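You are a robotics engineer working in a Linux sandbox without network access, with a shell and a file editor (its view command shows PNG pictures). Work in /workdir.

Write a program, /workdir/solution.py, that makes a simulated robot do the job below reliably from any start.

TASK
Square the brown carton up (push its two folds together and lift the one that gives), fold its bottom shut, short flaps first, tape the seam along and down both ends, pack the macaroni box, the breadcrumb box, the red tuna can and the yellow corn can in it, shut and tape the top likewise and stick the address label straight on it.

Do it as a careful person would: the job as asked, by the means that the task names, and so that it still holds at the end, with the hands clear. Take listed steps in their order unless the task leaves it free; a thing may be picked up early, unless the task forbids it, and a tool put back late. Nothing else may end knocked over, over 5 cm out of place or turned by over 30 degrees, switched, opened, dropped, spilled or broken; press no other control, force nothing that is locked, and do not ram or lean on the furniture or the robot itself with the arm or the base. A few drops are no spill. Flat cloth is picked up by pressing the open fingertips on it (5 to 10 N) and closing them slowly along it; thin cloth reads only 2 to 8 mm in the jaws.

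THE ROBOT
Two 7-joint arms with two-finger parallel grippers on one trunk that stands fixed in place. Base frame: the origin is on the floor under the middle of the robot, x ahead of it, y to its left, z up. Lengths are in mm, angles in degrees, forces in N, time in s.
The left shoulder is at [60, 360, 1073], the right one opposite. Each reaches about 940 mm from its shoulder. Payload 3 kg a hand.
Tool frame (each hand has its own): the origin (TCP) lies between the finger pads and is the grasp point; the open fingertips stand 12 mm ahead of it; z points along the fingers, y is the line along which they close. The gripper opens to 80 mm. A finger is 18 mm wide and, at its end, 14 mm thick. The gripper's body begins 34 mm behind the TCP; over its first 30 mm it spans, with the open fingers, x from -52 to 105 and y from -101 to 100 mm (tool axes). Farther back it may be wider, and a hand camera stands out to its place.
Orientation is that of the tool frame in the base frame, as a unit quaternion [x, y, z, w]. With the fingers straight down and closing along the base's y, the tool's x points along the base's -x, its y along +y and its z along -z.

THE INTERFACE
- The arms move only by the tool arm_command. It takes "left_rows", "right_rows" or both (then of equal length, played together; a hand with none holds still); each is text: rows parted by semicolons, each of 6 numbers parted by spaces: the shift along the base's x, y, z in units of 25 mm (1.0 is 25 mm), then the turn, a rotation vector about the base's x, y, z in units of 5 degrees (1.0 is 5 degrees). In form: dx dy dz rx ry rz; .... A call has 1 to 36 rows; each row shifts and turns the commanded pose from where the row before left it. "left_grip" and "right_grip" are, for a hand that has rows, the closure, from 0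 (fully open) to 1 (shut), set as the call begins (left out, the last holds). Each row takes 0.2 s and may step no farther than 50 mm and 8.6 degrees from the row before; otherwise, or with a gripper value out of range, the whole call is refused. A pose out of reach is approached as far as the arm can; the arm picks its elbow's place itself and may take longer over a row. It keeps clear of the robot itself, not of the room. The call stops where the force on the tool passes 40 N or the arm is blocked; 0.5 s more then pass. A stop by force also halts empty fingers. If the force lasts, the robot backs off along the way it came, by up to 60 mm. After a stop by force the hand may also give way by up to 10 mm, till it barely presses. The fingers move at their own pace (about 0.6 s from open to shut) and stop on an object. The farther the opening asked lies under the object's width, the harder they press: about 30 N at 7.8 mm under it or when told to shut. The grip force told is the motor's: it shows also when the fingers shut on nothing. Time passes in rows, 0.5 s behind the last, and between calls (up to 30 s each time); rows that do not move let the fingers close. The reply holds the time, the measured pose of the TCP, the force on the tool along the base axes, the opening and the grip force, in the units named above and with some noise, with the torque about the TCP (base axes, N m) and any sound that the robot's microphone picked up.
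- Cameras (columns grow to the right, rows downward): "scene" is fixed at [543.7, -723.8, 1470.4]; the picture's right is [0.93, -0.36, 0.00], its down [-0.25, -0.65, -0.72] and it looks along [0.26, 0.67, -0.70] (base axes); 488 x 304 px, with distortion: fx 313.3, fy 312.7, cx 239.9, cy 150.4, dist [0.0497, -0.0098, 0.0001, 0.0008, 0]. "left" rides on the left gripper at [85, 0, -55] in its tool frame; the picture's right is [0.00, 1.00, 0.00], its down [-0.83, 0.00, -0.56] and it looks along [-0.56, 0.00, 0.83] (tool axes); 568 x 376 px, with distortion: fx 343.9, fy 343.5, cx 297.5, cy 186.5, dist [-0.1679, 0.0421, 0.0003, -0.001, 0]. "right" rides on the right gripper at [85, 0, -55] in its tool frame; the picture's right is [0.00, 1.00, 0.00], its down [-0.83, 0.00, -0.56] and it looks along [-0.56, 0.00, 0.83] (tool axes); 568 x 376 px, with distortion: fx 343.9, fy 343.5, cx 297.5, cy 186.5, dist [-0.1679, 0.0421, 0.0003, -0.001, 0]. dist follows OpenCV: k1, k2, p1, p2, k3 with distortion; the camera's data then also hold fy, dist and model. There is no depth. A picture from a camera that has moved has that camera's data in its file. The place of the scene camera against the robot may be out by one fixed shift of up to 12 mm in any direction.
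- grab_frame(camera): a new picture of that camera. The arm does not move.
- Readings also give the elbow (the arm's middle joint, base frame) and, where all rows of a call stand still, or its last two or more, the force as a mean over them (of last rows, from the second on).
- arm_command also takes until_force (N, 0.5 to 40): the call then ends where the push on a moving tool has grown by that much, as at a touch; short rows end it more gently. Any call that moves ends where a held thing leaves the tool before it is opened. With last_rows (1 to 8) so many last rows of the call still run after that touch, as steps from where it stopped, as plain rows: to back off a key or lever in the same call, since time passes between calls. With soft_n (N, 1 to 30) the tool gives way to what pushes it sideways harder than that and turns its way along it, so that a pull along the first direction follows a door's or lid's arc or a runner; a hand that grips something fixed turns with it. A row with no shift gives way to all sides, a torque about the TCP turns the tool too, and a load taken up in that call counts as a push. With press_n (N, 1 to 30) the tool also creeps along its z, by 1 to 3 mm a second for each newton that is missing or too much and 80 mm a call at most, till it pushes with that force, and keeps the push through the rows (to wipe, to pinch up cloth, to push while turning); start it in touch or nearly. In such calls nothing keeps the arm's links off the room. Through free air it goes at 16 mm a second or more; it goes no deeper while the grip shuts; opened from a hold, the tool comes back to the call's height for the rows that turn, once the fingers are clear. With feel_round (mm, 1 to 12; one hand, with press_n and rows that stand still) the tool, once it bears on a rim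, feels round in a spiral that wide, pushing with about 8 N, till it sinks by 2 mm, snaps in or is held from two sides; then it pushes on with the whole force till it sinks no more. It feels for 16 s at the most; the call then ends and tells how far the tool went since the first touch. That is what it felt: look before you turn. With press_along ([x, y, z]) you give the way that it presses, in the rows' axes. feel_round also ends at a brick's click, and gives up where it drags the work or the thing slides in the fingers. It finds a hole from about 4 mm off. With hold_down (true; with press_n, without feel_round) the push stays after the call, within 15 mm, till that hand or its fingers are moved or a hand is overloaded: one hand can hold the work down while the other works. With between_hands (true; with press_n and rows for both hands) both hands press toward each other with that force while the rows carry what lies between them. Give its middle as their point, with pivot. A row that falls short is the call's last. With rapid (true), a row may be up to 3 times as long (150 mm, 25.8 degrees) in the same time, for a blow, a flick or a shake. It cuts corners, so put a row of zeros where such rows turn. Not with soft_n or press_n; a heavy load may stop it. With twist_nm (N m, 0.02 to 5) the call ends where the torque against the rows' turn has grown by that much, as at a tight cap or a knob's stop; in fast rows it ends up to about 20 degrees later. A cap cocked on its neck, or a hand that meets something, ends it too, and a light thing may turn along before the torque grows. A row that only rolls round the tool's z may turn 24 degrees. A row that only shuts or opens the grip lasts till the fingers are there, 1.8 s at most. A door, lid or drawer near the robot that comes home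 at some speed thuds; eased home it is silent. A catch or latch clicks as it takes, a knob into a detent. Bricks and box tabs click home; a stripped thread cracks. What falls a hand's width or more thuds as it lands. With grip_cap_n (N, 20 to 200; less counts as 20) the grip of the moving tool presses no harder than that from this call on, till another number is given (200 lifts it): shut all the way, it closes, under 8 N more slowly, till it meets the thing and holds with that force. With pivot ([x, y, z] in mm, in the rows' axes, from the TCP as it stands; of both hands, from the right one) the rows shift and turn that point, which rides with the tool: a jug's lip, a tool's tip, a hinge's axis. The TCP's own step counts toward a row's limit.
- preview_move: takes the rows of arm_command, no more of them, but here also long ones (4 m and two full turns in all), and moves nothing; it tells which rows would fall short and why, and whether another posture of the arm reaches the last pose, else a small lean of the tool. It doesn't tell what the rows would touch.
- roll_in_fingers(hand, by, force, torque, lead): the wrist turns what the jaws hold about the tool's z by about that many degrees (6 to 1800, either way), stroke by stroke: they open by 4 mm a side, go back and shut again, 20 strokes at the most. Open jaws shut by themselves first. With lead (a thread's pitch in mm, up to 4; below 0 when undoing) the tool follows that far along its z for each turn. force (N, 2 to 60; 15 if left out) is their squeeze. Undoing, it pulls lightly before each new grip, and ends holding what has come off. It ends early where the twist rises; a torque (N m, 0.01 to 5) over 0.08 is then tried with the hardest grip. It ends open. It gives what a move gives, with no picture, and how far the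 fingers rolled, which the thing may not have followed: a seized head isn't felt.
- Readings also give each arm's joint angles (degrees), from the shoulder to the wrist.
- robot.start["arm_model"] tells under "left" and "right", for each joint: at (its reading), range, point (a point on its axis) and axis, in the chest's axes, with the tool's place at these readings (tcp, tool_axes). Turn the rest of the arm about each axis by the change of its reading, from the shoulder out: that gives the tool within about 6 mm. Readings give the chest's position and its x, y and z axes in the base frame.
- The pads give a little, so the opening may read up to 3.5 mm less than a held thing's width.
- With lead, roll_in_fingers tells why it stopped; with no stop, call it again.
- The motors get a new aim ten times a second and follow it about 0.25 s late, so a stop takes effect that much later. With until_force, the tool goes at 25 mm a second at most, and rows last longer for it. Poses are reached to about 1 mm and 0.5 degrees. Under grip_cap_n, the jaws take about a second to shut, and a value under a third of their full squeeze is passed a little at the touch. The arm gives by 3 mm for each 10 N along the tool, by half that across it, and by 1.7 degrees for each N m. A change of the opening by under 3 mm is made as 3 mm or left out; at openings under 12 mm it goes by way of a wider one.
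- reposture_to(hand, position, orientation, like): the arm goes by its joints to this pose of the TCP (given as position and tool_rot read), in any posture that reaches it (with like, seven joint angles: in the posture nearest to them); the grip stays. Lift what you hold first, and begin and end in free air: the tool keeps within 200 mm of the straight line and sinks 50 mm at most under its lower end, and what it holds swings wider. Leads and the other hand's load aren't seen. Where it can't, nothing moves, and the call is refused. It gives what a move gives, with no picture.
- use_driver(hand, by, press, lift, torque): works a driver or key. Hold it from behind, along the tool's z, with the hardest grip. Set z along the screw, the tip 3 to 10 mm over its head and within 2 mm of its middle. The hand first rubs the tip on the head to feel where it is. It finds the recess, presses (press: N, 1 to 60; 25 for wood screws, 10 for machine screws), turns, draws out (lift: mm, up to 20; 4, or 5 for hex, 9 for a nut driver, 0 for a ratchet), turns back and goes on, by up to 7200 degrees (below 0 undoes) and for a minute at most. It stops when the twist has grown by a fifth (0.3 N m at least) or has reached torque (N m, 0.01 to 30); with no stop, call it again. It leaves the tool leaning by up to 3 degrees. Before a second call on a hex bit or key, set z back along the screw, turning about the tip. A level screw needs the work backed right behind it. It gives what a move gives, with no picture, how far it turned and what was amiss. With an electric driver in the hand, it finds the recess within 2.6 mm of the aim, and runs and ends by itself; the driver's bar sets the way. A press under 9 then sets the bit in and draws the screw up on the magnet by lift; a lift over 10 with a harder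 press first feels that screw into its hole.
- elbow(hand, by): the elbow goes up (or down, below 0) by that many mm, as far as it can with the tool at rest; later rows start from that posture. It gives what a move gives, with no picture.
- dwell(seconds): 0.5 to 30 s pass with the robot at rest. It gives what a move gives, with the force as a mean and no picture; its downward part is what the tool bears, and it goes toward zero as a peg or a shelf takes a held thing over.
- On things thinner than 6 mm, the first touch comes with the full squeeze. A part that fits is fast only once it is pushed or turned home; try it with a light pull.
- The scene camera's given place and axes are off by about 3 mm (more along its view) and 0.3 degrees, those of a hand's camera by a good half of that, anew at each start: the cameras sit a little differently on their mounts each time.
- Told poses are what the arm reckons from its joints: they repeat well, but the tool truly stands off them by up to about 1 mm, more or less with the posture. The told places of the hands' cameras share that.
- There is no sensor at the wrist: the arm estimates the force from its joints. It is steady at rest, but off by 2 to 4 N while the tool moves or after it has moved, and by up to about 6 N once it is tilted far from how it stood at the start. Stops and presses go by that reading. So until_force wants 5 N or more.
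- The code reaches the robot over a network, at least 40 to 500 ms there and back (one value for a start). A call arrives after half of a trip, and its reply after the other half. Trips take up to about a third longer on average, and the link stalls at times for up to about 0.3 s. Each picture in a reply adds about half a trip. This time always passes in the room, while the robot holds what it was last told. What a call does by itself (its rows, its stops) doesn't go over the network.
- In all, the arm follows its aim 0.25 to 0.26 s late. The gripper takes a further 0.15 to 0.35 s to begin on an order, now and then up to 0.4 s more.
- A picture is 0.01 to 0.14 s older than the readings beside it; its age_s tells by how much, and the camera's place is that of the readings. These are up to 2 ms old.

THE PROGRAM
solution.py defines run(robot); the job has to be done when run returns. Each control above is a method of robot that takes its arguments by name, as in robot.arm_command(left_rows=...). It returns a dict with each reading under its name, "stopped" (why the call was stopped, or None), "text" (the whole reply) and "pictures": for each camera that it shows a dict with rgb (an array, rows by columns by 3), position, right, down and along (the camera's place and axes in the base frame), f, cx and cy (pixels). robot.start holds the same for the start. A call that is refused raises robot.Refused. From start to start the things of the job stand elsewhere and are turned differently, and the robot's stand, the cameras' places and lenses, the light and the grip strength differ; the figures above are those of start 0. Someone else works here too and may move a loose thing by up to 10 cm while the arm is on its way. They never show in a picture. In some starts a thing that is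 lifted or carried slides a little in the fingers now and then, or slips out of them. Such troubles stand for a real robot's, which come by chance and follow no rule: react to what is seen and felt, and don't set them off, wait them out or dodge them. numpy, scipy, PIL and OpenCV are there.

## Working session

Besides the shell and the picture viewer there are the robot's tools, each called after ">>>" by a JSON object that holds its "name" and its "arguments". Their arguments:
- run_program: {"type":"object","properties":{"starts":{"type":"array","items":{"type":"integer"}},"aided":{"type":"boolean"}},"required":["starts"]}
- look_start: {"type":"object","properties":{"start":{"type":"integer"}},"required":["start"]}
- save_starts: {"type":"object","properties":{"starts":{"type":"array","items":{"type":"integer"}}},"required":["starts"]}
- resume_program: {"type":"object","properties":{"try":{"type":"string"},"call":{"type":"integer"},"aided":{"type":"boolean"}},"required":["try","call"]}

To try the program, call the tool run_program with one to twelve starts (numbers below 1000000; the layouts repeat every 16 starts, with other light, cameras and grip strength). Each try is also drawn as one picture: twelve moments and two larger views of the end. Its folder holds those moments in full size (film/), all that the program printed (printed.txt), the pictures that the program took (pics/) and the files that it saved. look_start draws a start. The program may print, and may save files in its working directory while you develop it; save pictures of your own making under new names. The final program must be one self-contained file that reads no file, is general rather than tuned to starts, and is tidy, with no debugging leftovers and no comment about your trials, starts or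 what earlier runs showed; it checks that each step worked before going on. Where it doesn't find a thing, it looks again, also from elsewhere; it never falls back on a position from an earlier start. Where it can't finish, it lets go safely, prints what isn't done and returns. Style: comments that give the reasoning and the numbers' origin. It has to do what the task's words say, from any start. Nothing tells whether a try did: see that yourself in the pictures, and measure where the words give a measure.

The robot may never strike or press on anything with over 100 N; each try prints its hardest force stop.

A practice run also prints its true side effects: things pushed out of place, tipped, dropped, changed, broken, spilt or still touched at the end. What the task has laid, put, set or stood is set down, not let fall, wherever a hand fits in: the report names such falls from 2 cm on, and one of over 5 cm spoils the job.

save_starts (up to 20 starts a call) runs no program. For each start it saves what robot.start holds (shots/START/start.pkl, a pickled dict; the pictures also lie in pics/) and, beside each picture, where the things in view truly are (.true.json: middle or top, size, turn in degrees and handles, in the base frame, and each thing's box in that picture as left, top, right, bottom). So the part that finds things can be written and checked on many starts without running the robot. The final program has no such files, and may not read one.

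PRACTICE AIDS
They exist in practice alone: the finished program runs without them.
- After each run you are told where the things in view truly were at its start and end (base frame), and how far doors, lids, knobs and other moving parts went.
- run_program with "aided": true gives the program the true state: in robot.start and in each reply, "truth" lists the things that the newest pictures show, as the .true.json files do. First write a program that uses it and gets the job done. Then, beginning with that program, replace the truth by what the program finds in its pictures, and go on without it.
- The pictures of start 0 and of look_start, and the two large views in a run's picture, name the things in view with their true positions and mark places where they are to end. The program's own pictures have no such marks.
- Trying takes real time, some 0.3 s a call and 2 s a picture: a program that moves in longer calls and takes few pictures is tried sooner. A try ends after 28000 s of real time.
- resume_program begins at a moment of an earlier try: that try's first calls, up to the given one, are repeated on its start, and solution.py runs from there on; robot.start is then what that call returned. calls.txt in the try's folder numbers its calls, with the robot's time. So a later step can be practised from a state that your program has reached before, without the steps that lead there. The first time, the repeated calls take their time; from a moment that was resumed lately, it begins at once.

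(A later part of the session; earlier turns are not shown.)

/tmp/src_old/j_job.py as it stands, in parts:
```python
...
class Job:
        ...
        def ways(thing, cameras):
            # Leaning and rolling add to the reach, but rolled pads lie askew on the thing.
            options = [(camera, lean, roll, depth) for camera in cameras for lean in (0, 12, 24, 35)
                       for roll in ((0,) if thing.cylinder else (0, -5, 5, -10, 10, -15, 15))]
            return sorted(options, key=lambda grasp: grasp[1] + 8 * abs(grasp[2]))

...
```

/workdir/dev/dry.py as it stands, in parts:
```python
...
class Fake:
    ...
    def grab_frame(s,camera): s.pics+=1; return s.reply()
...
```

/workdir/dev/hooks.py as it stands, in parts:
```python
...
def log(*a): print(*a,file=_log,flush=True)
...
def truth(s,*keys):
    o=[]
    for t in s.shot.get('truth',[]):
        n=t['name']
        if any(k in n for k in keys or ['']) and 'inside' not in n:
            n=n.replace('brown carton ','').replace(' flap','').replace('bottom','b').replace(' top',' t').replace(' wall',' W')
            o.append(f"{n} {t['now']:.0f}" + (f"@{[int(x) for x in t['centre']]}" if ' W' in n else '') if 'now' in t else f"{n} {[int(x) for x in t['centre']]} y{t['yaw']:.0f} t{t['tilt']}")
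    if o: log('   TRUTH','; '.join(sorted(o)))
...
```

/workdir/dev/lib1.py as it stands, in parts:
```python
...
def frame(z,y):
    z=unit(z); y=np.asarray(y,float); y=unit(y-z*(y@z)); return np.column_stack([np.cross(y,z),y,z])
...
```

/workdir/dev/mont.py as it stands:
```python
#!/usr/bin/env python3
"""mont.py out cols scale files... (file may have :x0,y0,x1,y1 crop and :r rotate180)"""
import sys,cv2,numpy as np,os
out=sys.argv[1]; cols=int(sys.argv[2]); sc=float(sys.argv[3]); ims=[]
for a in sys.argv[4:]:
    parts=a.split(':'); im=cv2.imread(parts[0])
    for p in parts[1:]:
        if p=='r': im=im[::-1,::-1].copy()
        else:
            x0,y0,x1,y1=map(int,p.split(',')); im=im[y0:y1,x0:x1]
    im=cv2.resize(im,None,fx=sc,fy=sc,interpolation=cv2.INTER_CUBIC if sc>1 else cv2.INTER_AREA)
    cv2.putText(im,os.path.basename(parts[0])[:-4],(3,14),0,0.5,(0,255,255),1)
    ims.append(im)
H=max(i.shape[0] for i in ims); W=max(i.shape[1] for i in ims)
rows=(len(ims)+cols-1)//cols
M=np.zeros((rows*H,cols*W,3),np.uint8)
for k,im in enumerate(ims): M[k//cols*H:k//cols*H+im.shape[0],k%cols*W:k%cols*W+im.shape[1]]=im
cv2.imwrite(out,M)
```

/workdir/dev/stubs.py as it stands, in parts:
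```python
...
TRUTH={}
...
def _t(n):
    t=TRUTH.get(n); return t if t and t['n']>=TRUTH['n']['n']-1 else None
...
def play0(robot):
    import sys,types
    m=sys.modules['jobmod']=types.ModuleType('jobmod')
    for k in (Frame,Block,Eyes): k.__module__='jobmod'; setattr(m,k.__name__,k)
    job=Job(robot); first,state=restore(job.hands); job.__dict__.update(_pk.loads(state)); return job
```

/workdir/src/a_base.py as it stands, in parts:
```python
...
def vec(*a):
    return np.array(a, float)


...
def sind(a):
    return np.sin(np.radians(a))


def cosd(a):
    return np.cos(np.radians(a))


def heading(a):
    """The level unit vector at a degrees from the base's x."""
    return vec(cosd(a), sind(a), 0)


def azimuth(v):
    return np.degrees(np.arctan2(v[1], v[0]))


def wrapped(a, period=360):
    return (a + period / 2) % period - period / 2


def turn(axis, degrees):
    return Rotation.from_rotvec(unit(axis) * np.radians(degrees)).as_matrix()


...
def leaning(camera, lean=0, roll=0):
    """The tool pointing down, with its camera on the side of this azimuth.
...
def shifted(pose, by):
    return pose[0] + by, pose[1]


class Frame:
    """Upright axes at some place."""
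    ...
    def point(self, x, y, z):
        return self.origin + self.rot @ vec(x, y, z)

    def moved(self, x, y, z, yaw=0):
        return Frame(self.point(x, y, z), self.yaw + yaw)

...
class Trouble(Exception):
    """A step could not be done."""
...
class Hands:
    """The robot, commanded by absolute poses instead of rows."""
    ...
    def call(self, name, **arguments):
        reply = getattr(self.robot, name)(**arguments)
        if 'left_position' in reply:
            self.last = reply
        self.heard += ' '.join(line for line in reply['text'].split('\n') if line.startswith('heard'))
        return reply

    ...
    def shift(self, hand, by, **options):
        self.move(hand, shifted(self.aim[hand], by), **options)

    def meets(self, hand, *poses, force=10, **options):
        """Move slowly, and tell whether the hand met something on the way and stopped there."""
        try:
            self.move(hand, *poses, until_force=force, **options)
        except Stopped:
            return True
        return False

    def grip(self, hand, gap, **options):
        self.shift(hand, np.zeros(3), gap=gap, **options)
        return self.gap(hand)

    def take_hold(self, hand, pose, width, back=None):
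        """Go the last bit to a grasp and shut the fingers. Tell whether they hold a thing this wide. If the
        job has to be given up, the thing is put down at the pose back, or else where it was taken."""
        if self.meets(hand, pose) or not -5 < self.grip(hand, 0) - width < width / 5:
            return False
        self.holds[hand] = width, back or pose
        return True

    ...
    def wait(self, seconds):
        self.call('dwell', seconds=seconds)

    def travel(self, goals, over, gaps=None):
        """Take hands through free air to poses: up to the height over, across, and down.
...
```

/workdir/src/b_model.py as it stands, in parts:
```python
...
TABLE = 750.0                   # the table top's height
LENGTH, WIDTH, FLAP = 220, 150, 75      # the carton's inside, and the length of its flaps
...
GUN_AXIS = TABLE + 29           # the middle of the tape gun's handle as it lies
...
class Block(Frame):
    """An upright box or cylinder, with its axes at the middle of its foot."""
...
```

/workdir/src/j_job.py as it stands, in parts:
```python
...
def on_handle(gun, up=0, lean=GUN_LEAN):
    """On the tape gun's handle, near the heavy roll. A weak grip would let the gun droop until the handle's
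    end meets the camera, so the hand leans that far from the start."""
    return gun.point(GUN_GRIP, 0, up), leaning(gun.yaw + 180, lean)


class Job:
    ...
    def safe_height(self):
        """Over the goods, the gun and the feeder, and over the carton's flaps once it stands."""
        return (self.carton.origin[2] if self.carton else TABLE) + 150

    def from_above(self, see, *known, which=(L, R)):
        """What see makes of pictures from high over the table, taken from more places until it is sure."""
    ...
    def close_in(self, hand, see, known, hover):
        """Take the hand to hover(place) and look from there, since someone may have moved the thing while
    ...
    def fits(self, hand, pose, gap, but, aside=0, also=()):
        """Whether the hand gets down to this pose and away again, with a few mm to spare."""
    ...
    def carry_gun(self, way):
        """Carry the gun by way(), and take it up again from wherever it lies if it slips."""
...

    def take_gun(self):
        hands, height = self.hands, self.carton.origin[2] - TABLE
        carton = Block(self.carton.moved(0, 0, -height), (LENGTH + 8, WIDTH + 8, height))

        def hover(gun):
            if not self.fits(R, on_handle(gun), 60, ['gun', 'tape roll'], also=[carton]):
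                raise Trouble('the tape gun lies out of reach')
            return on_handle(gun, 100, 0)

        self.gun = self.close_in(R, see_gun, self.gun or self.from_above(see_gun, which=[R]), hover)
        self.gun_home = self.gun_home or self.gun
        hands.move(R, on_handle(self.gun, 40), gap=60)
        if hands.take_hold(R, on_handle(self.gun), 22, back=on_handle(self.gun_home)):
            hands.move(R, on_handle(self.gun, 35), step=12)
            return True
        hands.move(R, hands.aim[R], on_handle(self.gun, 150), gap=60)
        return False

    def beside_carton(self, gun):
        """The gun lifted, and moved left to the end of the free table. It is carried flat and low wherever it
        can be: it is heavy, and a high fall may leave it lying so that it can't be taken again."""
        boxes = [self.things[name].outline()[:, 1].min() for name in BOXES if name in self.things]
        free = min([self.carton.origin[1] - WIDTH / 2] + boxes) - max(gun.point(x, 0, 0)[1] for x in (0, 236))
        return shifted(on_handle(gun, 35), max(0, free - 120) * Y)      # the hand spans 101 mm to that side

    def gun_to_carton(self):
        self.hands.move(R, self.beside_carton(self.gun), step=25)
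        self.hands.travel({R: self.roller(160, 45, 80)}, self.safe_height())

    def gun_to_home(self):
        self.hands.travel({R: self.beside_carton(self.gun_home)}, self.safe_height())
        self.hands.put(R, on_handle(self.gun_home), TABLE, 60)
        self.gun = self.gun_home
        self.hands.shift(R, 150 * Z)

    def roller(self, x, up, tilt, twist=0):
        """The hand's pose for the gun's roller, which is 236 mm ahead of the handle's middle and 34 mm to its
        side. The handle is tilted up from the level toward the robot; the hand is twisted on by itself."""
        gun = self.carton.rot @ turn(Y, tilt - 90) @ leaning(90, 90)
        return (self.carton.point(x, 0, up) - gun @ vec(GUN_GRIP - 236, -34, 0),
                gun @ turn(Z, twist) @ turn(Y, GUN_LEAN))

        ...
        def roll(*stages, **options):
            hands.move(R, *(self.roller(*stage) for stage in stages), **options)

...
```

```bash
cd /workdir && python3 - <<'EOF'
p='src/j_job.py'; s=open(p).read()
old=s[s.index("    def take_gun(self):"):s.index("    def beside_carton(")]
new='''    def take_gun(self):
        hands = self.hands
        self.gun = self.close_in(R, see_gun, self.gun or self.find_gun(), lambda gun: on_handle(gun, 100, 0))
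        self.gun_home = self.gun_home or self.gun
        hands.move(R, on_handle(self.gun, 40), gap=60)
        if hands.take_hold(R, on_handle(self.gun), 22, back=on_handle(self.gun_home)):
            hands.move(R, on_handle(self.gun, 35), step=12)
            return True
        hands.move(R, hands.aim[R], on_handle(self.gun, 150), gap=60)
        return False

    def fits_on_gun(self, pose):
        height = self.carton.origin[2] - TABLE
        carton = Block(self.carton.moved(0, 0, -height), (LENGTH + 8, WIDTH + 8, height))
        return self.fits(R, pose, 60, ['gun', 'tape roll'], also=[carton])

    def find_gun(self):
        """Where the gun lies after a fall, once it lies flat, right side up and within reach."""
        for _ in range(5):
            gun = self.from_above(see_fallen_gun, which=[R])
            level = Frame((*gun.origin[:2], GUN_AXIS), gun.yaw)
            if abs(gun.roll) < 12 and gun.origin[2] < GUN_AXIS + 10 and self.fits_on_gun(on_handle(level)):
                return level
            with suppress(Stopped):
                self.topple_gun(gun) if 45 < abs(gun.roll) < 135 else self.swivel_gun(gun)
            self.hands.grip(R, 50)
            self.hands.shift(R, 60 * Z)
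        raise Trouble('could not lay the tape gun right')

    def topple_gun(self, gun):
        """Push a gun that stands on its edge over onto its plate, by the top of the roll."""
        axes = gun.rot @ turn(Y, gun.pitch) @ turn(X, gun.roll)
        top = gun.origin + axes @ vec(126, 26, 0) + 52 * Z
        start, end = ((top + by * heading(azimuth(-axes[:, 2])), leaning(180 + wrapped(gun.yaw, 180))) for by in (-60, 50))
        self.hands.travel({R: start}, self.safe_height(), gaps={R: 0})
        self.hands.move(R, end, step=8)

    def swivel_gun(self, gun):
        """Hang the gun from the end of its handle, in a grip so light that it swivels, and lay it down again
        near its place. One that lay on its back is turned half round and laid down on its other side."""
        hands, goal = self.hands, (self.gun_home or gun).moved(-50, 30, 0, -15)

        def raised(frame, angle, camera, lean=0):
            """The gun's far end, 290 mm from the grip, stays on the table."""
            place = frame.point(248 - 290 * cosd(angle) + 29 * sind(angle), 0, 290 * sind(angle) + 29 * cosd(angle) - 29)
            return place, leaning(frame.yaw + camera, lean * cosd(camera))

        gun = gun.moved(0, 0, 42 * sind(gun.pitch)) if False else gun
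        end = gun.moved(0, 0, 42 * sind(gun.pitch))
        camera = next((camera for camera in (180, 0) if self.fits_on_gun(raised(end, 0, camera))), None)
        if camera is None:
            raise Trouble('the tape gun lies out of reach')
        hands.travel({R: shifted(raised(end, 0, camera), 40 * Z)}, self.safe_height(), gaps={R: 50})
        if hands.meets(R, raised(end, 0, camera)):
            return
        hands.grip(R, 19)
        hands.move(R, *(raised(end, angle, camera) for angle in range(10, 71, 10)), step=20)
        # Leaning, the hand takes the gun past the upright, which the pads' friction would keep it short of.
        camera += 180 * (abs(gun.roll) > 90)
        hands.travel({R: shifted(raised(goal, 80, camera), 60 * Z)}, TABLE + 400)
        hands.move(R, shifted(raised(goal, 80, camera, 50), 60 * Z), swing=4)
        hands.move(R, *(raised(goal, angle, camera, np.clip(angle - 20, 0, 50)) for angle in range(80, -1, -5)), step=15)

'''
new=new.replace("        gun = gun.moved(0, 0, 42 * sind(gun.pitch)) if False else gun\n","")
s=s.replace(old,new); open(p,'w').write(s)
EOF
cat >> dev/stubs.py <<'EOF'
_sfg=see_fallen_gun
def see_fallen_gun(views):
    try: g=_sfg(views)
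    except NotSeen as e: log('SEE fallen NOT',e); raise
    t=_t('red tape gun'); log('SEE fallen',g.origin,'y%.1f p%.1f r%.1f'%(g.yaw,g.pitch,g.roll),'ERR %s %.1f tilt %s'%(g.origin-t['handles'][0],wrapped(g.yaw-t['yaw']),t['tilt']) if t else '')
    return g
EOF
cat > dev/k4.py <<'EOF'
def run(robot):
    job=play0(robot); h=job.hands
    mv=Hands.move
    def move(s,*a,**k):
        mv(s,*a,**k); h.call('grab_frame',camera='scene'); truth(h,'gun'); log('   grip',h.last['right_grasp_force'])
    Hands.move=move
    g=job.find_gun(); log('found',g.origin,g.yaw,'home',job.gun_home.origin,job.gun_home.yaw)
EOF
dev/b k4.py 63_107 s7
```

```text
063_start107 MARK s7 call 145 real 456
```

>>> {"name": "resume_program", "arguments": {"try": "063_start107", "call": 145, "aided": true}}

```text
start 107: the program ran to its end; ended at 415 s after 24 calls; force stops 0; side effects: none; picture: runs/070_start107/film.png
truly, at the start (base frame, mm): brown carton middle [723.0, -125.0, 752.0], turned -90.0 degrees; macaroni box middle [917.0, -98.0, 770.0], turned 162.0 degrees; brown carton inside top [678.0, -125.0, 828.0], turned -90.0 degrees; breadcrumb box middle [922.0, -239.0, 767.0], turned 145.0 degrees; red tuna can middle [578.0, 109.0, 769.0], turned 2.0 degrees; yellow corn can middle [645.0, 199.0, 771.0], turned 38.0 degrees; address label middle [848.0, 145.0, 825.0], turned -90.0 degrees; brown carton back bottom flap middle [634.0, -275.0, 761.0], turned to 0.0 degrees (shut 90.0, open 0.0); brown carton front bottom flap middle [634.0, -125.0, 752.0], turned to 0.0 degrees (shut 90.0, open 0.0); brown carton right bottom flap middle [638.0, -310.0, 754.0], turned to -0.0 degrees (shut 90.0, open 0.0); brown carton left bottom flap middle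 [638.0, -90.0, 758.0], turned to 0.0 degrees (shut 90.0, open 0.0); brown carton back wall middle [723.0, -275.0, 761.0], turned to 178.0 degrees (shut 90.0, open 0.0); brown carton right wall middle [723.0, -311.0, 754.0], turned to 2.0 degrees (shut 90.0, open 0.0); brown carton left wall middle [723.0, -90.0, 758.0], turned to 2.0 degrees (shut 90.0, open 0.0); brown carton back top flap middle [812.0, -275.0, 761.0], turned to 0.0 degrees (shut 90.0, open 0.0); brown carton right top flap middle [808.0, -310.0, 754.0], turned to -0.0 degrees (shut 90.0, open 0.0)
truly, at the end (base frame, mm): brown carton middle [671.0, -211.0, 876.0], turned 3.0 degrees; macaroni box middle [826.0, -274.0, 804.0], turned -91.0 degrees; brown carton inside top [668.0, -134.0, 921.0], turned 3.0 degrees; breadcrumb box middle [825.0, -273.0, 767.0], turned -90.0 degrees; red tuna can middle [578.0, 109.0, 769.0], turned 2.0 degrees; yellow corn can middle [645.0, 199.0, 771.0], turned 38.0 degrees; address label middle [848.0, 145.0, 825.0], turned -90.0 degrees; brown carton back wall middle [671.0, -57.0, 876.0], turned to 92.6 degrees (shut 90.0, open 0.0); brown carton back bottom flap middle [673.0, -95.0, 927.0], turned to 90.1 degrees (shut 90.0, open 0.0); brown carton left bottom flap middle [597.0, -139.0, 923.0], turned to 89.8 degrees (shut 90.0, open 0.0); brown carton left wall middle [559.0, -139.0, 876.0], turned to 87.4 degrees (shut 90.0, open 0.0); red tape gun middle [703.0, -502.0, 779.0], turned -5.0 degrees; brown carton front bottom flap middle [669.0, -172.0, 927.0], turned to 90.1 degrees (shut 90.0, open 0.0); brown carton back top flap middle [671.0, -58.0, 788.0], turned to 1.4 degrees (shut 90.0, open 0.0); brown carton right bottom flap middle [745.0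, -129.0, 923.0], turned to 89.8 degrees (shut 90.0, open 0.0)
truly, parts that move: brown carton back bottom flap turns from 90 (shut) to 0 (open) degrees: 0 at the start, -63.9 to 90.3 on the way, 90.1 at the end; brown carton front bottom flap turns from 90 (shut) to 0 (open) degrees: 0 at the start, -64.2 to 90.3 on the way, 90.1 at the end; brown carton right bottom flap turns from 90 (shut) to 0 (open) degrees: -0 at the start, -0.7 to 126.6 on the way, 89.8 at the end; brown carton left bottom flap turns from 90 (shut) to 0 (open) degrees: 0 at the start, 0 to 128.2 on the way, 89.8 at the end; brown carton back wall turns from 90 (shut) to 0 (open) degrees: 178 at the start, 45 to 178 on the way, 92.6 at the end; brown carton right wall turns from 90 (shut) to 0 (open) degrees: 2 at the start, 2 to 135 on the way, 87.4 at the end; brown carton left wall turns from 90 (shut) to 0 (open) degrees: 2 at the start, 2 to 135 on the way, 87.4 at the end; brown carton back top flap turns from 90 (shut) to 0 (open) degrees: 0 at the start, -1.2 to 2.7 on the way, 1.4 at the end
```

```bash
cd /workdir && cat > dev/g <<'EOF'
#!/bin/bash
# g RUNDIR : log with the gun's truth only
d=$(ls -d /workdir/runs/$1* | head -1)
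sed -e 's/ T [-0-9. ]*g/ g/' -e 's/TRUTH.*\(red tape gun[^;]*\).*/TRUE \1/' $d/log.txt | grep -v " pic \|TRUTH" | cut -c1-${W:-150}
EOF
chmod +x dev/g; dev/g 070
```

```text
#146 t376 r from_abov:889 e0.6/0.1 589.8 -379.4 1129.9 F -0.5 0.5 1.2 g80.0 q -25 -5 22 115 2 69 -3 
SEE fallen NOT one picture does not show how high the tape gun lies
#148 t378 r from_abov:889 e0.1/0.2 500.1 -520.0 1129.9 F -0.8 0.7 1.2 g80.0 q -34 -16 12 127 4 68 -23 
   TRUE red tape gun [754, -574, 789] y38 t9
SEE fallen [ 692.1 -640.3  803. ] y37.0 p7.0 r-7.2 ERR [0.1 4.7 2. ] -1.0 tilt 9
#150 t382 r swivel_gu:1523 e0.5/0.5 659.0 -665.5 848.1 F -1.7 0.0 0.3 g50.0 q -35 37 9 98 -8 44 -59 
#151 t384 r swivel_gu:1524 e0.3/0.3 658.6 -665.6 808.4 F -2.0 -0.3 0.7 g50.0 q -34 42 8 97 -8 40 -58 
   TRUE red tape gun [754, -574, 789] y38 t9
   grip 0.1
#153 t386 r swivel_gu:1526 e0.6/0.5 658.5 -665.5 808.7 F -2.2 0.4 0.6 g23.2 q -34 42 8 98 -8 40 -58 
   TRUE red tape gun [754, -573, 789] y37 t8
   grip 16.1
#155 t391 r swivel_gu:1527 e15.6/0.4 820.8 -542.4 1055.5 F -1.5 0.6 -2.6 g22.0 q -16 58 10 30 -9 91 -48 right hand out of reach, approached as far as 
   TRUE red tape gun [822, -520, 920] y35 t81
   grip 12.7
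#157 t394 r swivel_gu:1530 e22.1/0.4 807.5 -534.3 1102.6 F -1.2 0.4 -3.1 g22.0 q -14 55 4 27 -3 96 -7 right hand out of reach, approached as far as th
#158 t398 r swivel_gu:1531 e1.3/0.2 827.9 -529.3 1099.9 F -2.8 -0.6 -1.6 g22.0 q -22 26 12 99 11 5 -19 
   TRUE red tape gun [852, -514, 957] y-5 t77
   grip 12.4
#160 t406 r swivel_gu:1532 e7.7/0.7 563.8 -506.4 786.3 F -0.3 -0.7 15.0 g22.0 q -22 26 5 131 -5 21 -7 
   TRUE red tape gun [705, -502, 783] y-5 t6
   grip 12.8
#162 t408 r find_gun:1497 e7.4/0.5 563.8 -506.2 786.0 F -0.6 -0.3 1.0 g50.0 q -21 27 4 130 -5 23 -7 
   TRUE red tape gun [703, -502, 779] y-5 t0
   grip 0.1
#164 t410 r find_gun:1498 e1.1/0.2 561.0 -506.2 838.8 F -1.6 0.6 1.4 g50.0 q -22 18 5 133 -4 28 -8 
   TRUE red tape gun [703, -502, 779] y-5 t0
   grip 0.1
#166 t412 r from_abov:889 e1.1/0.4 589.1 -380.3 1129.4 F -1.3 -0.5 1.0 g80.0 q -15 -5 12 116 1 69 -2 
   TRUE red tape gun [703, -502, 779] y-5 t0
SEE fallen NOT one picture does not show how high the tape gun lies
#168 t414 r from_abov:889 e0.2/0.3 500.0 -520.1 1129.8 F -0.7 1.6 1.4 g80.0 q -22 -15 1 127 0 68 -20 
   TRUE red tape gun [703, -502, 779] y-5 t0
SEE fallen [ 612.8 -511.   777.6] y-4.8 p-0.0 r1.1 ERR [ 3.8 -0.  -1.4] 0.2 tilt 0
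found [ 612.8 -511.   779. ] -4.813885033298704 home [ 658.  -529.9  779. ] 9.993454745823431
```

```bash
cd /workdir && python3 - <<'EOF'
p='src/j_job.py'; s=open(p).read()
old=s[s.index("    def swivel_gun(self, gun):"):s.index("    def beside_carton(")]
new='''    def swivel_gun(self, gun):
        """Hang the gun from the end of its handle, in a grip so light that it swivels, and lay it down again
        near its place. One that lay on its back is turned half round and laid down on its other side."""
        hands = self.hands
        start, goal = gun.moved(0, 0, 35 * sind(gun.pitch)), self.gun_home.moved(-50, 30, 6, -15)

        def raised(frame, angle, camera):
            """The gun's far end, 283 mm from the grip, stays on the table. The hand leans toward it."""
            place = frame.point(248 - 283 * cosd(angle) + 29 * sind(angle), 0, 283 * sind(angle) + 29 * cosd(angle) - 29)
            return place, leaning(frame.yaw + camera, np.clip(angle - 20, 0, 50) * cosd(camera))

        camera = next((camera for camera in (180, 0) if self.fits_on_gun(raised(start, 0, camera))), None)
        if camera is None:
            raise Trouble('the tape gun lies out of reach')
        hands.travel({R: shifted(raised(start, 0, camera), 40 * Z)}, self.safe_height(), gaps={R: 50})
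        if hands.meets(R, raised(start, 0, camera)):
            return
        hands.grip(R, 18)
        hands.move(R, *(raised(start, angle, camera) for angle in range(10, 61, 10)), step=20)
        # The pads' friction holds the gun up to 15 degrees off plumb, so the last 40 of the lean decide its side.
        camera += 180 * (abs(gun.roll) > 90)
        over = raised(goal, 80, camera)[0] + 60 * Z
        hands.travel({R: (over, raised(goal, 30, camera)[1])}, TABLE + 380)
        hands.move(R, (over, raised(goal, 80, camera)[1]), swing=4)
        hands.move(R, *(raised(goal, angle, camera) for angle in range(80, -1, -5)), step=15)

'''
s=s.replace(old,new); open(p,'w').write(s)
EOF
cat > dev/k4.py <<'EOF'
import random
SEED=1
def run(robot):
    job=play0(robot); h=job.hands; job.gun=None; rnd=random.Random(SEED)
    fo=Hands.follow
    class Cut(Exception): pass
    def drop(way):
        def follow(s,ways,**k):
            if R in ways and len(ways[R])>5:
                w=ways[R]; n=rnd.randrange(0,len(w)-1); fo(s,{R:w[:n+1]},**k); log('DROP at',s.aim[R][0],n,len(w),way.__name__)
                k['gaps']={R:40}; fo(s,{R:w[n+1:n+3]},**k); s.wait(1.5); raise Cut
            return fo(s,ways,**k)
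        Hands.follow=follow
        try: way()
        except Cut: pass
        finally: Hands.follow=fo
        h.call('grab_frame',camera='scene'); truth(h,'gun'); job.gun=None
    for i in range(14):
        job.carry_gun(lambda:None); log('TAKEN',i)
        if rnd.random()<0.5: drop(job.gun_to_carton)
        else:
            h.travel({R:job.roller(-60,100,70)},job.safe_height()); drop(job.gun_to_home)
EOF
dev/b k4.py 63_107 s7
```

```text
063_start107 MARK s7 call 145 real 456
```

>>> {"name": "resume_program", "arguments": {"try": "063_start107", "call": 145, "aided": true}}

```text
start 107: the program crashed; ended at 444 s after 35 calls; force stops 0; side effects: none; picture: runs/071_start107/film.png
truly, at the start (base frame, mm): brown carton middle [723.0, -125.0, 752.0], turned -90.0 degrees; macaroni box middle [917.0, -98.0, 770.0], turned 162.0 degrees; brown carton inside top [678.0, -125.0, 828.0], turned -90.0 degrees; breadcrumb box middle [922.0, -239.0, 767.0], turned 145.0 degrees; red tuna can middle [578.0, 109.0, 769.0], turned 2.0 degrees; yellow corn can middle [645.0, 199.0, 771.0], turned 38.0 degrees; address label middle [848.0, 145.0, 825.0], turned -90.0 degrees; brown carton back bottom flap middle [634.0, -275.0, 761.0], turned to 0.0 degrees (shut 90.0, open 0.0); brown carton front bottom flap middle [634.0, -125.0, 752.0], turned to 0.0 degrees (shut 90.0, open 0.0); brown carton right bottom flap middle [638.0, -310.0, 754.0], turned to -0.0 degrees (shut 90.0, open 0.0); brown carton left bottom flap middle [638.0, -90.0, 758.0], turned to 0.0 degrees (shut 90.0, open 0.0); brown carton back wall middle [723.0, -275.0, 761.0], turned to 178.0 degrees (shut 90.0, open 0.0); brown carton right wall middle [723.0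, -311.0, 754.0], turned to 2.0 degrees (shut 90.0, open 0.0); brown carton left wall middle [723.0, -90.0, 758.0], turned to 2.0 degrees (shut 90.0, open 0.0); brown carton back top flap middle [812.0, -275.0, 761.0], turned to 0.0 degrees (shut 90.0, open 0.0); brown carton right top flap middle [808.0, -310.0, 754.0], turned to -0.0 degrees (shut 90.0, open 0.0)
truly, at the end (base frame, mm): brown carton middle [625.0, -209.0, 876.0], turned 5.0 degrees; macaroni box middle [826.0, -274.0, 804.0], turned -91.0 degrees; brown carton inside top [619.0, -133.0, 921.0], turned 5.0 degrees; breadcrumb box middle [825.0, -273.0, 767.0], turned -90.0 degrees; red tuna can middle [578.0, 109.0, 769.0], turned 2.0 degrees; yellow corn can middle [645.0, 199.0, 771.0], turned 38.0 degrees; address label middle [848.0, 145.0, 825.0], turned -90.0 degrees; brown carton right bottom flap middle [696.0, -125.0, 923.0], turned to 89.8 degrees (shut 90.0, open 0.0); brown carton front bottom flap middle [622.0, -171.0, 927.0], turned to 90.1 degrees (shut 90.0, open 0.0); brown carton right wall middle [734.0, -123.0, 876.0], turned to 87.4 degrees (shut 90.0, open 0.0); brown carton back bottom flap middle [622.0, -94.0, 927.0], turned to 90.1 degrees (shut 90.0, open 0.0); brown carton left bottom flap middle [549.0, -140.0, 923.0], turned to 89.8 degrees (shut 90.0, open 0.0); brown carton right top flap middle [733.0, -124.0, 792.0], turned to 0.7 degrees (shut 90.0, open 0.0); red tape gun middle [957.0, -101.0, 828.0], turned 168.0 degrees; brown carton back wall middle [619.0, -56.0, 876.0], turned to 92.6 degrees (shut 90.0, open 0.0); brown carton front top flap middle [625.0, -209.0, 788.0], turned to 0.5 degrees (shut 90.0, open 0.0)
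truly, parts that move: brown carton back bottom flap turns from 90 (shut) to 0 (open) degrees: 0 at the start, 0 to 90.1 on the way, 90.1 at the end; brown carton front bottom flap turns from 90 (shut) to 0 (open) degrees: 0 at the start, 0 to 90.1 on the way, 90.1 at the end; brown carton right bottom flap turns from 90 (shut) to 0 (open) degrees: -0 at the start, -0 to 89.8 on the way, 89.8 at the end; brown carton left bottom flap turns from 90 (shut) to 0 (open) degrees: 0 at the start, 0 to 89.8 on the way, 89.8 at the end; brown carton back wall turns from 90 (shut) to 0 (open) degrees: 178 at the start, 92.6 to 178 on the way, 92.6 at the end; brown carton right wall turns from 90 (shut) to 0 (open) degrees: 2 at the start, 2 to 87.4 on the way, 87.4 at the end; brown carton left wall turns from 90 (shut) to 0 (open) degrees: 2 at the start, 2 to 87.4 on the way, 87.4 at the end; brown carton back top flap turns from 90 (shut) to 0 (open) degrees: 0 at the start, 0 to 1.4 on the way, 1.4 at the end
Traceback (most recent call last):
  File "solution.py", line 1926, in run
    job.carry_gun(lambda:None); log('TAKEN',i)
    ~~~~~~~~~~~~~^^^^^^^^^^^^^
  File "solution.py", line 1467, in carry_gun
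    if R in self.hands.holds or self.take_gun():
                                ~~~~~~~~~~~~~^^
  File "solution.py", line 1474, in take_gun
    self.gun = self.close_in(R, see_gun, self.gun or self.find_gun(), lambda gun: on_handle(gun, 100, 0))
                                                     ~~~~~~~~~~~~~^^
  File "solution.py", line 1498, in find_gun
    self.hands.shift(R, 60 * Z)
    ~~~~~~~~~~~~~~~~^^^^^^^^^^^
  File "solution.py", line 229, in shift
    self.move(hand, shifted(self.aim[hand], by), **options)
    ~~~~~~~~~^^^^^^^^^^^^^^^^^^^^^^^^^^^^^^^^^^^^^^^^^^^^^^
  File "solution.py", line 226, in move
    self.follow({hand: poses}, gaps=None if gap is None else {hand: gap}, **options)
    ~~~~~~~~~~~^^^^^^^^^^^^^^^^^^^^^^^^^^^^^^^^^^^^^^^^^^^^^^^^^^^^^^^^^^^^^^^^^^^^^
  File "solution.py", line 1809, in _fo
    try: return _f(s,ways,**k)
                ~~^^^^^^^^^^^^
  File "solution.py", line 218, in follow
    raise Stopped(reply['stopped'] or 'a pose was out of reach')
<run_path>.Stopped: a pose was out of reach
```

```bash
cd /workdir && W=170 dev/g 071 | grep -A1 "DROP\|TAKEN\|SEE fallen \[\|NOT did\|stopped\|out of reach" | grep "DROP\|TAKEN\|SEE fallen \[\|NOT did\|stopped\|out of reach"
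```

```text
SEE fallen [ 692.  -640.5  802.5] y37.1 p6.8 r-6.9 ERR [-0.   4.5  1.5] -0.9 tilt 9
SEE fallen [ 612.1 -510.1  777.4] y-5.0 p-0.1 r1.1 ERR [ 4.1 -0.1 -1.6] -0.0 tilt 0
TAKEN 0
DROP at [ 820.6 -151.2 1149.6] 13 16 gun_to_carton
SEE fallen [ 937.2 -104.6  790.7] y25.5 p-11.9 r85.6 
#178 t442 r topple_gu:1506 e363.1/11.1 825.3 -282.4 1099.4 F -0.4 1.0 0.9 g0.0 q 0 58 18 25 -15 97 -5 right hand out of reach, approached as far as the arm can: row 11 (r
#180 t444 r find_gun:1498 e57.3/0.0 824.1 -282.4 1102.1 F -1.3 0.6 0.3 g50.0 q 0 57 18 25 -15 97 -5 right hand out of reach, approached as far as the arm can: row 1 (row 
```

```bash
cd /workdir && ls runs/071_start107/film | tail -3; python3 dev/mont.py /tmp/m.png 2 1 $(ls runs/071_start107/pics/*right.png | tail -2)
```

```text
09_431s.png
10_444s.png
11_444s.png
```

View /tmp/m.png

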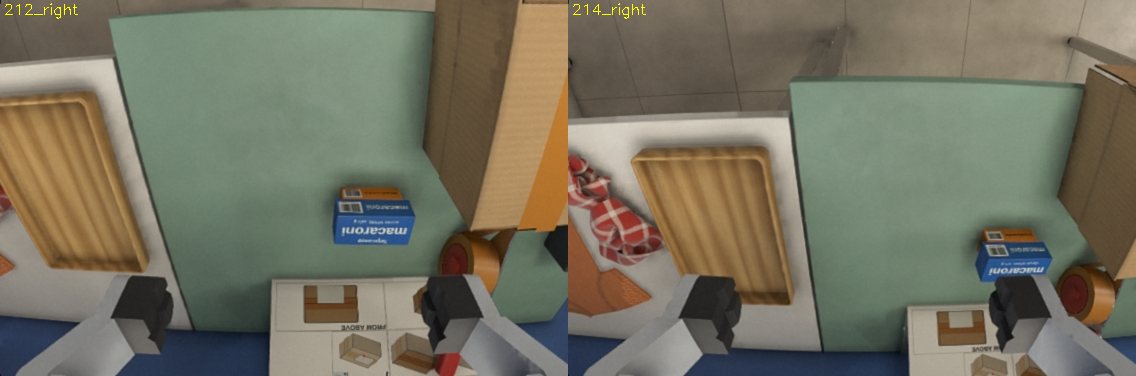

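```bash
cd /workdir && python3 - <<'EOF'
p='dev/k4.py'; s=open(p).read()
s=s.replace("n=rnd.randrange(0,len(w)-1)","n=rnd.choice([i for i in range(len(w)-1) if w[i][0][1]<-390])")
s=s.replace("def run(robot):","def run(robot):\n    try: go(robot)\n    except Trouble as e: log('TROUBLE',e); [robot.grab_frame(camera=c) for c in (R,'scene')]\ndef go(robot):")
open(p,'w').write(s)
EOF
dev/b k4.py 63_107 s7
```

```text
063_start107 MARK s7 call 145 real 456
```

>>> {"name": "resume_program", "arguments": {"try": "063_start107", "call": 145, "aided": true}}

```text
start 107: the program ran to its end; ended at 433 s after 34 calls; force stops 0; side effects: none; picture: runs/072_start107/film.png
truly, at the start (base frame, mm): brown carton middle [723.0, -125.0, 752.0], turned -90.0 degrees; macaroni box middle [917.0, -98.0, 770.0], turned 162.0 degrees; brown carton inside top [678.0, -125.0, 828.0], turned -90.0 degrees; breadcrumb box middle [922.0, -239.0, 767.0], turned 145.0 degrees; red tuna can middle [578.0, 109.0, 769.0], turned 2.0 degrees; yellow corn can middle [645.0, 199.0, 771.0], turned 38.0 degrees; address label middle [848.0, 145.0, 825.0], turned -90.0 degrees; brown carton back bottom flap middle [634.0, -275.0, 761.0], turned to 0.0 degrees (shut 90.0, open 0.0); brown carton front bottom flap middle [634.0, -125.0, 752.0], turned to 0.0 degrees (shut 90.0, open 0.0); brown carton right bottom flap middle [638.0, -310.0, 754.0], turned to -0.0 degrees (shut 90.0, open 0.0); brown carton left bottom flap middle [638.0, -90.0, 758.0], turned to 0.0 degrees (shut 90.0, open 0.0); brown carton back wall middle [723.0, -275.0, 761.0], turned to 178.0 degrees (shut 90.0, open 0.0); brown carton right wall middle [723.0, -311.0, 754.0], turned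 to 2.0 degrees (shut 90.0, open 0.0); brown carton left wall middle [723.0, -90.0, 758.0], turned to 2.0 degrees (shut 90.0, open 0.0); brown carton back top flap middle [812.0, -275.0, 761.0], turned to 0.0 degrees (shut 90.0, open 0.0); brown carton right top flap middle [808.0, -310.0, 754.0], turned to -0.0 degrees (shut 90.0, open 0.0)
truly, at the end (base frame, mm): brown carton middle [669.0, -201.0, 876.0], turned -1.0 degrees; macaroni box middle [836.0, -245.0, 804.0], turned -91.0 degrees; brown carton inside top [670.0, -124.0, 921.0], turned -1.0 degrees; breadcrumb box middle [834.0, -248.0, 767.0], turned -90.0 degrees; red tuna can middle [578.0, 109.0, 769.0], turned 2.0 degrees; yellow corn can middle [645.0, 199.0, 771.0], turned 38.0 degrees; address label middle [848.0, 145.0, 825.0], turned -90.0 degrees; brown carton back wall middle [677.0, -48.0, 876.0], turned to 92.6 degrees (shut 90.0, open 0.0); brown carton back bottom flap middle [677.0, -86.0, 927.0], turned to 90.1 degrees (shut 90.0, open 0.0); brown carton left wall middle [561.0, -123.0, 876.0], turned to 87.4 degrees (shut 90.0, open 0.0); brown carton back top flap middle [677.0, -49.0, 788.0], turned to 1.4 degrees (shut 90.0, open 0.0); brown carton front bottom flap middle [670.0, -163.0, 927.0], turned to 90.1 degrees (shut 90.0, open 0.0); brown carton right bottom flap middle [747.0, -124.0, 923.0], turned to 89.8 degrees (shut 90.0, open 0.0)
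truly, parts that move: brown carton back bottom flap turns from 90 (shut) to 0 (open) degrees: 0 at the start, 0 to 90.1 on the way, 90.1 at the end; brown carton front bottom flap turns from 90 (shut) to 0 (open) degrees: 0 at the start, 0 to 90.1 on the way, 90.1 at the end; brown carton right bottom flap turns from 90 (shut) to 0 (open) degrees: -0 at the start, -0 to 89.8 on the way, 89.8 at the end; brown carton left bottom flap turns from 90 (shut) to 0 (open) degrees: 0 at the start, 0 to 89.8 on the way, 89.8 at the end; brown carton back wall turns from 90 (shut) to 0 (open) degrees: 178 at the start, 92.6 to 178 on the way, 92.6 at the end; brown carton right wall turns from 90 (shut) to 0 (open) degrees: 2 at the start, 2 to 87.4 on the way, 87.4 at the end; brown carton left wall turns from 90 (shut) to 0 (open) degrees: 2 at the start, 2 to 87.4 on the way, 87.4 at the end; brown carton back top flap turns from 90 (shut) to 0 (open) degrees: 0 at the start, 0 to 1.4 on the way, 1.4 at the end
```

```bash
cd /workdir && W=130 dev/g 072 | grep "DROP\|TROUB\|SEE fallen \[\|NOT did\|stopped\|out of reach"
```

```text
SEE fallen [ 692.  -640.5  802.5] y37.1 p6.8 r-6.9 ERR [-0.   4.5  1.5] -0.9 tilt 9
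SEE fallen [ 612.2 -510.1  777.4] y-5.1 p-0.1 r1.1 ERR [ 4.2 -0.1 -1.6] -0.1 tilt 0
DROP at [ 664.7 -454.9 1077. ] 0 16 gun_to_carton
SEE fallen [ 654.9 -266.2  772.4] y-28.4 p-1.0 r-178.7 
TROUBLE the tape gun lies out of reach
```

```bash
cd /workdir; ls; wc -l src/*.py; ls dev; ls -d runs/* 2>/dev/null | tail -5
```

```text
dev
pics
runs
shots
solution.py
src
start0
  320 src/a_base.py
   80 src/b_model.py
  217 src/c_sight.py
  181 src/d_find.py
  975 src/j_job.py
   12 src/z_main.py
 1785 total
b
cam.py
d
dry.py
dry2.py
e1.py
e10.py
e2.py
e3.py
e4.py
e5.py
e6.py
e7.py
e8.py
e9.py
f1.py
f2.py
f3.py
f4.py
f5.py
f6.py
f7.py
f8.py
g
g1.py
g2.py
g3.py
g4.py
g5.py
g6.py
g7.py
g8.py
h1.py
h2.py
h3.py
h4.py
h5.py
h6.py
h7.py
hooks.py
i1.py
i2.py
i3.py
i4.py
i5.py
i6.py
i7.py
i8.py
i9.py
j1.py
j2.py
j3.py
j4.py
j5.py
j6.py
k1.py
k2.py
k3.py
k4.py
kin.py
last
lay.py
lib0.py
lib1.py
mont.py
p.py
pf.py
pn
rep.py
s
stubs.py
sum
t
tab.py
vis.py
runs/068_start102
runs/069_start105
runs/070_start107
runs/071_start107
runs/072_start107
```

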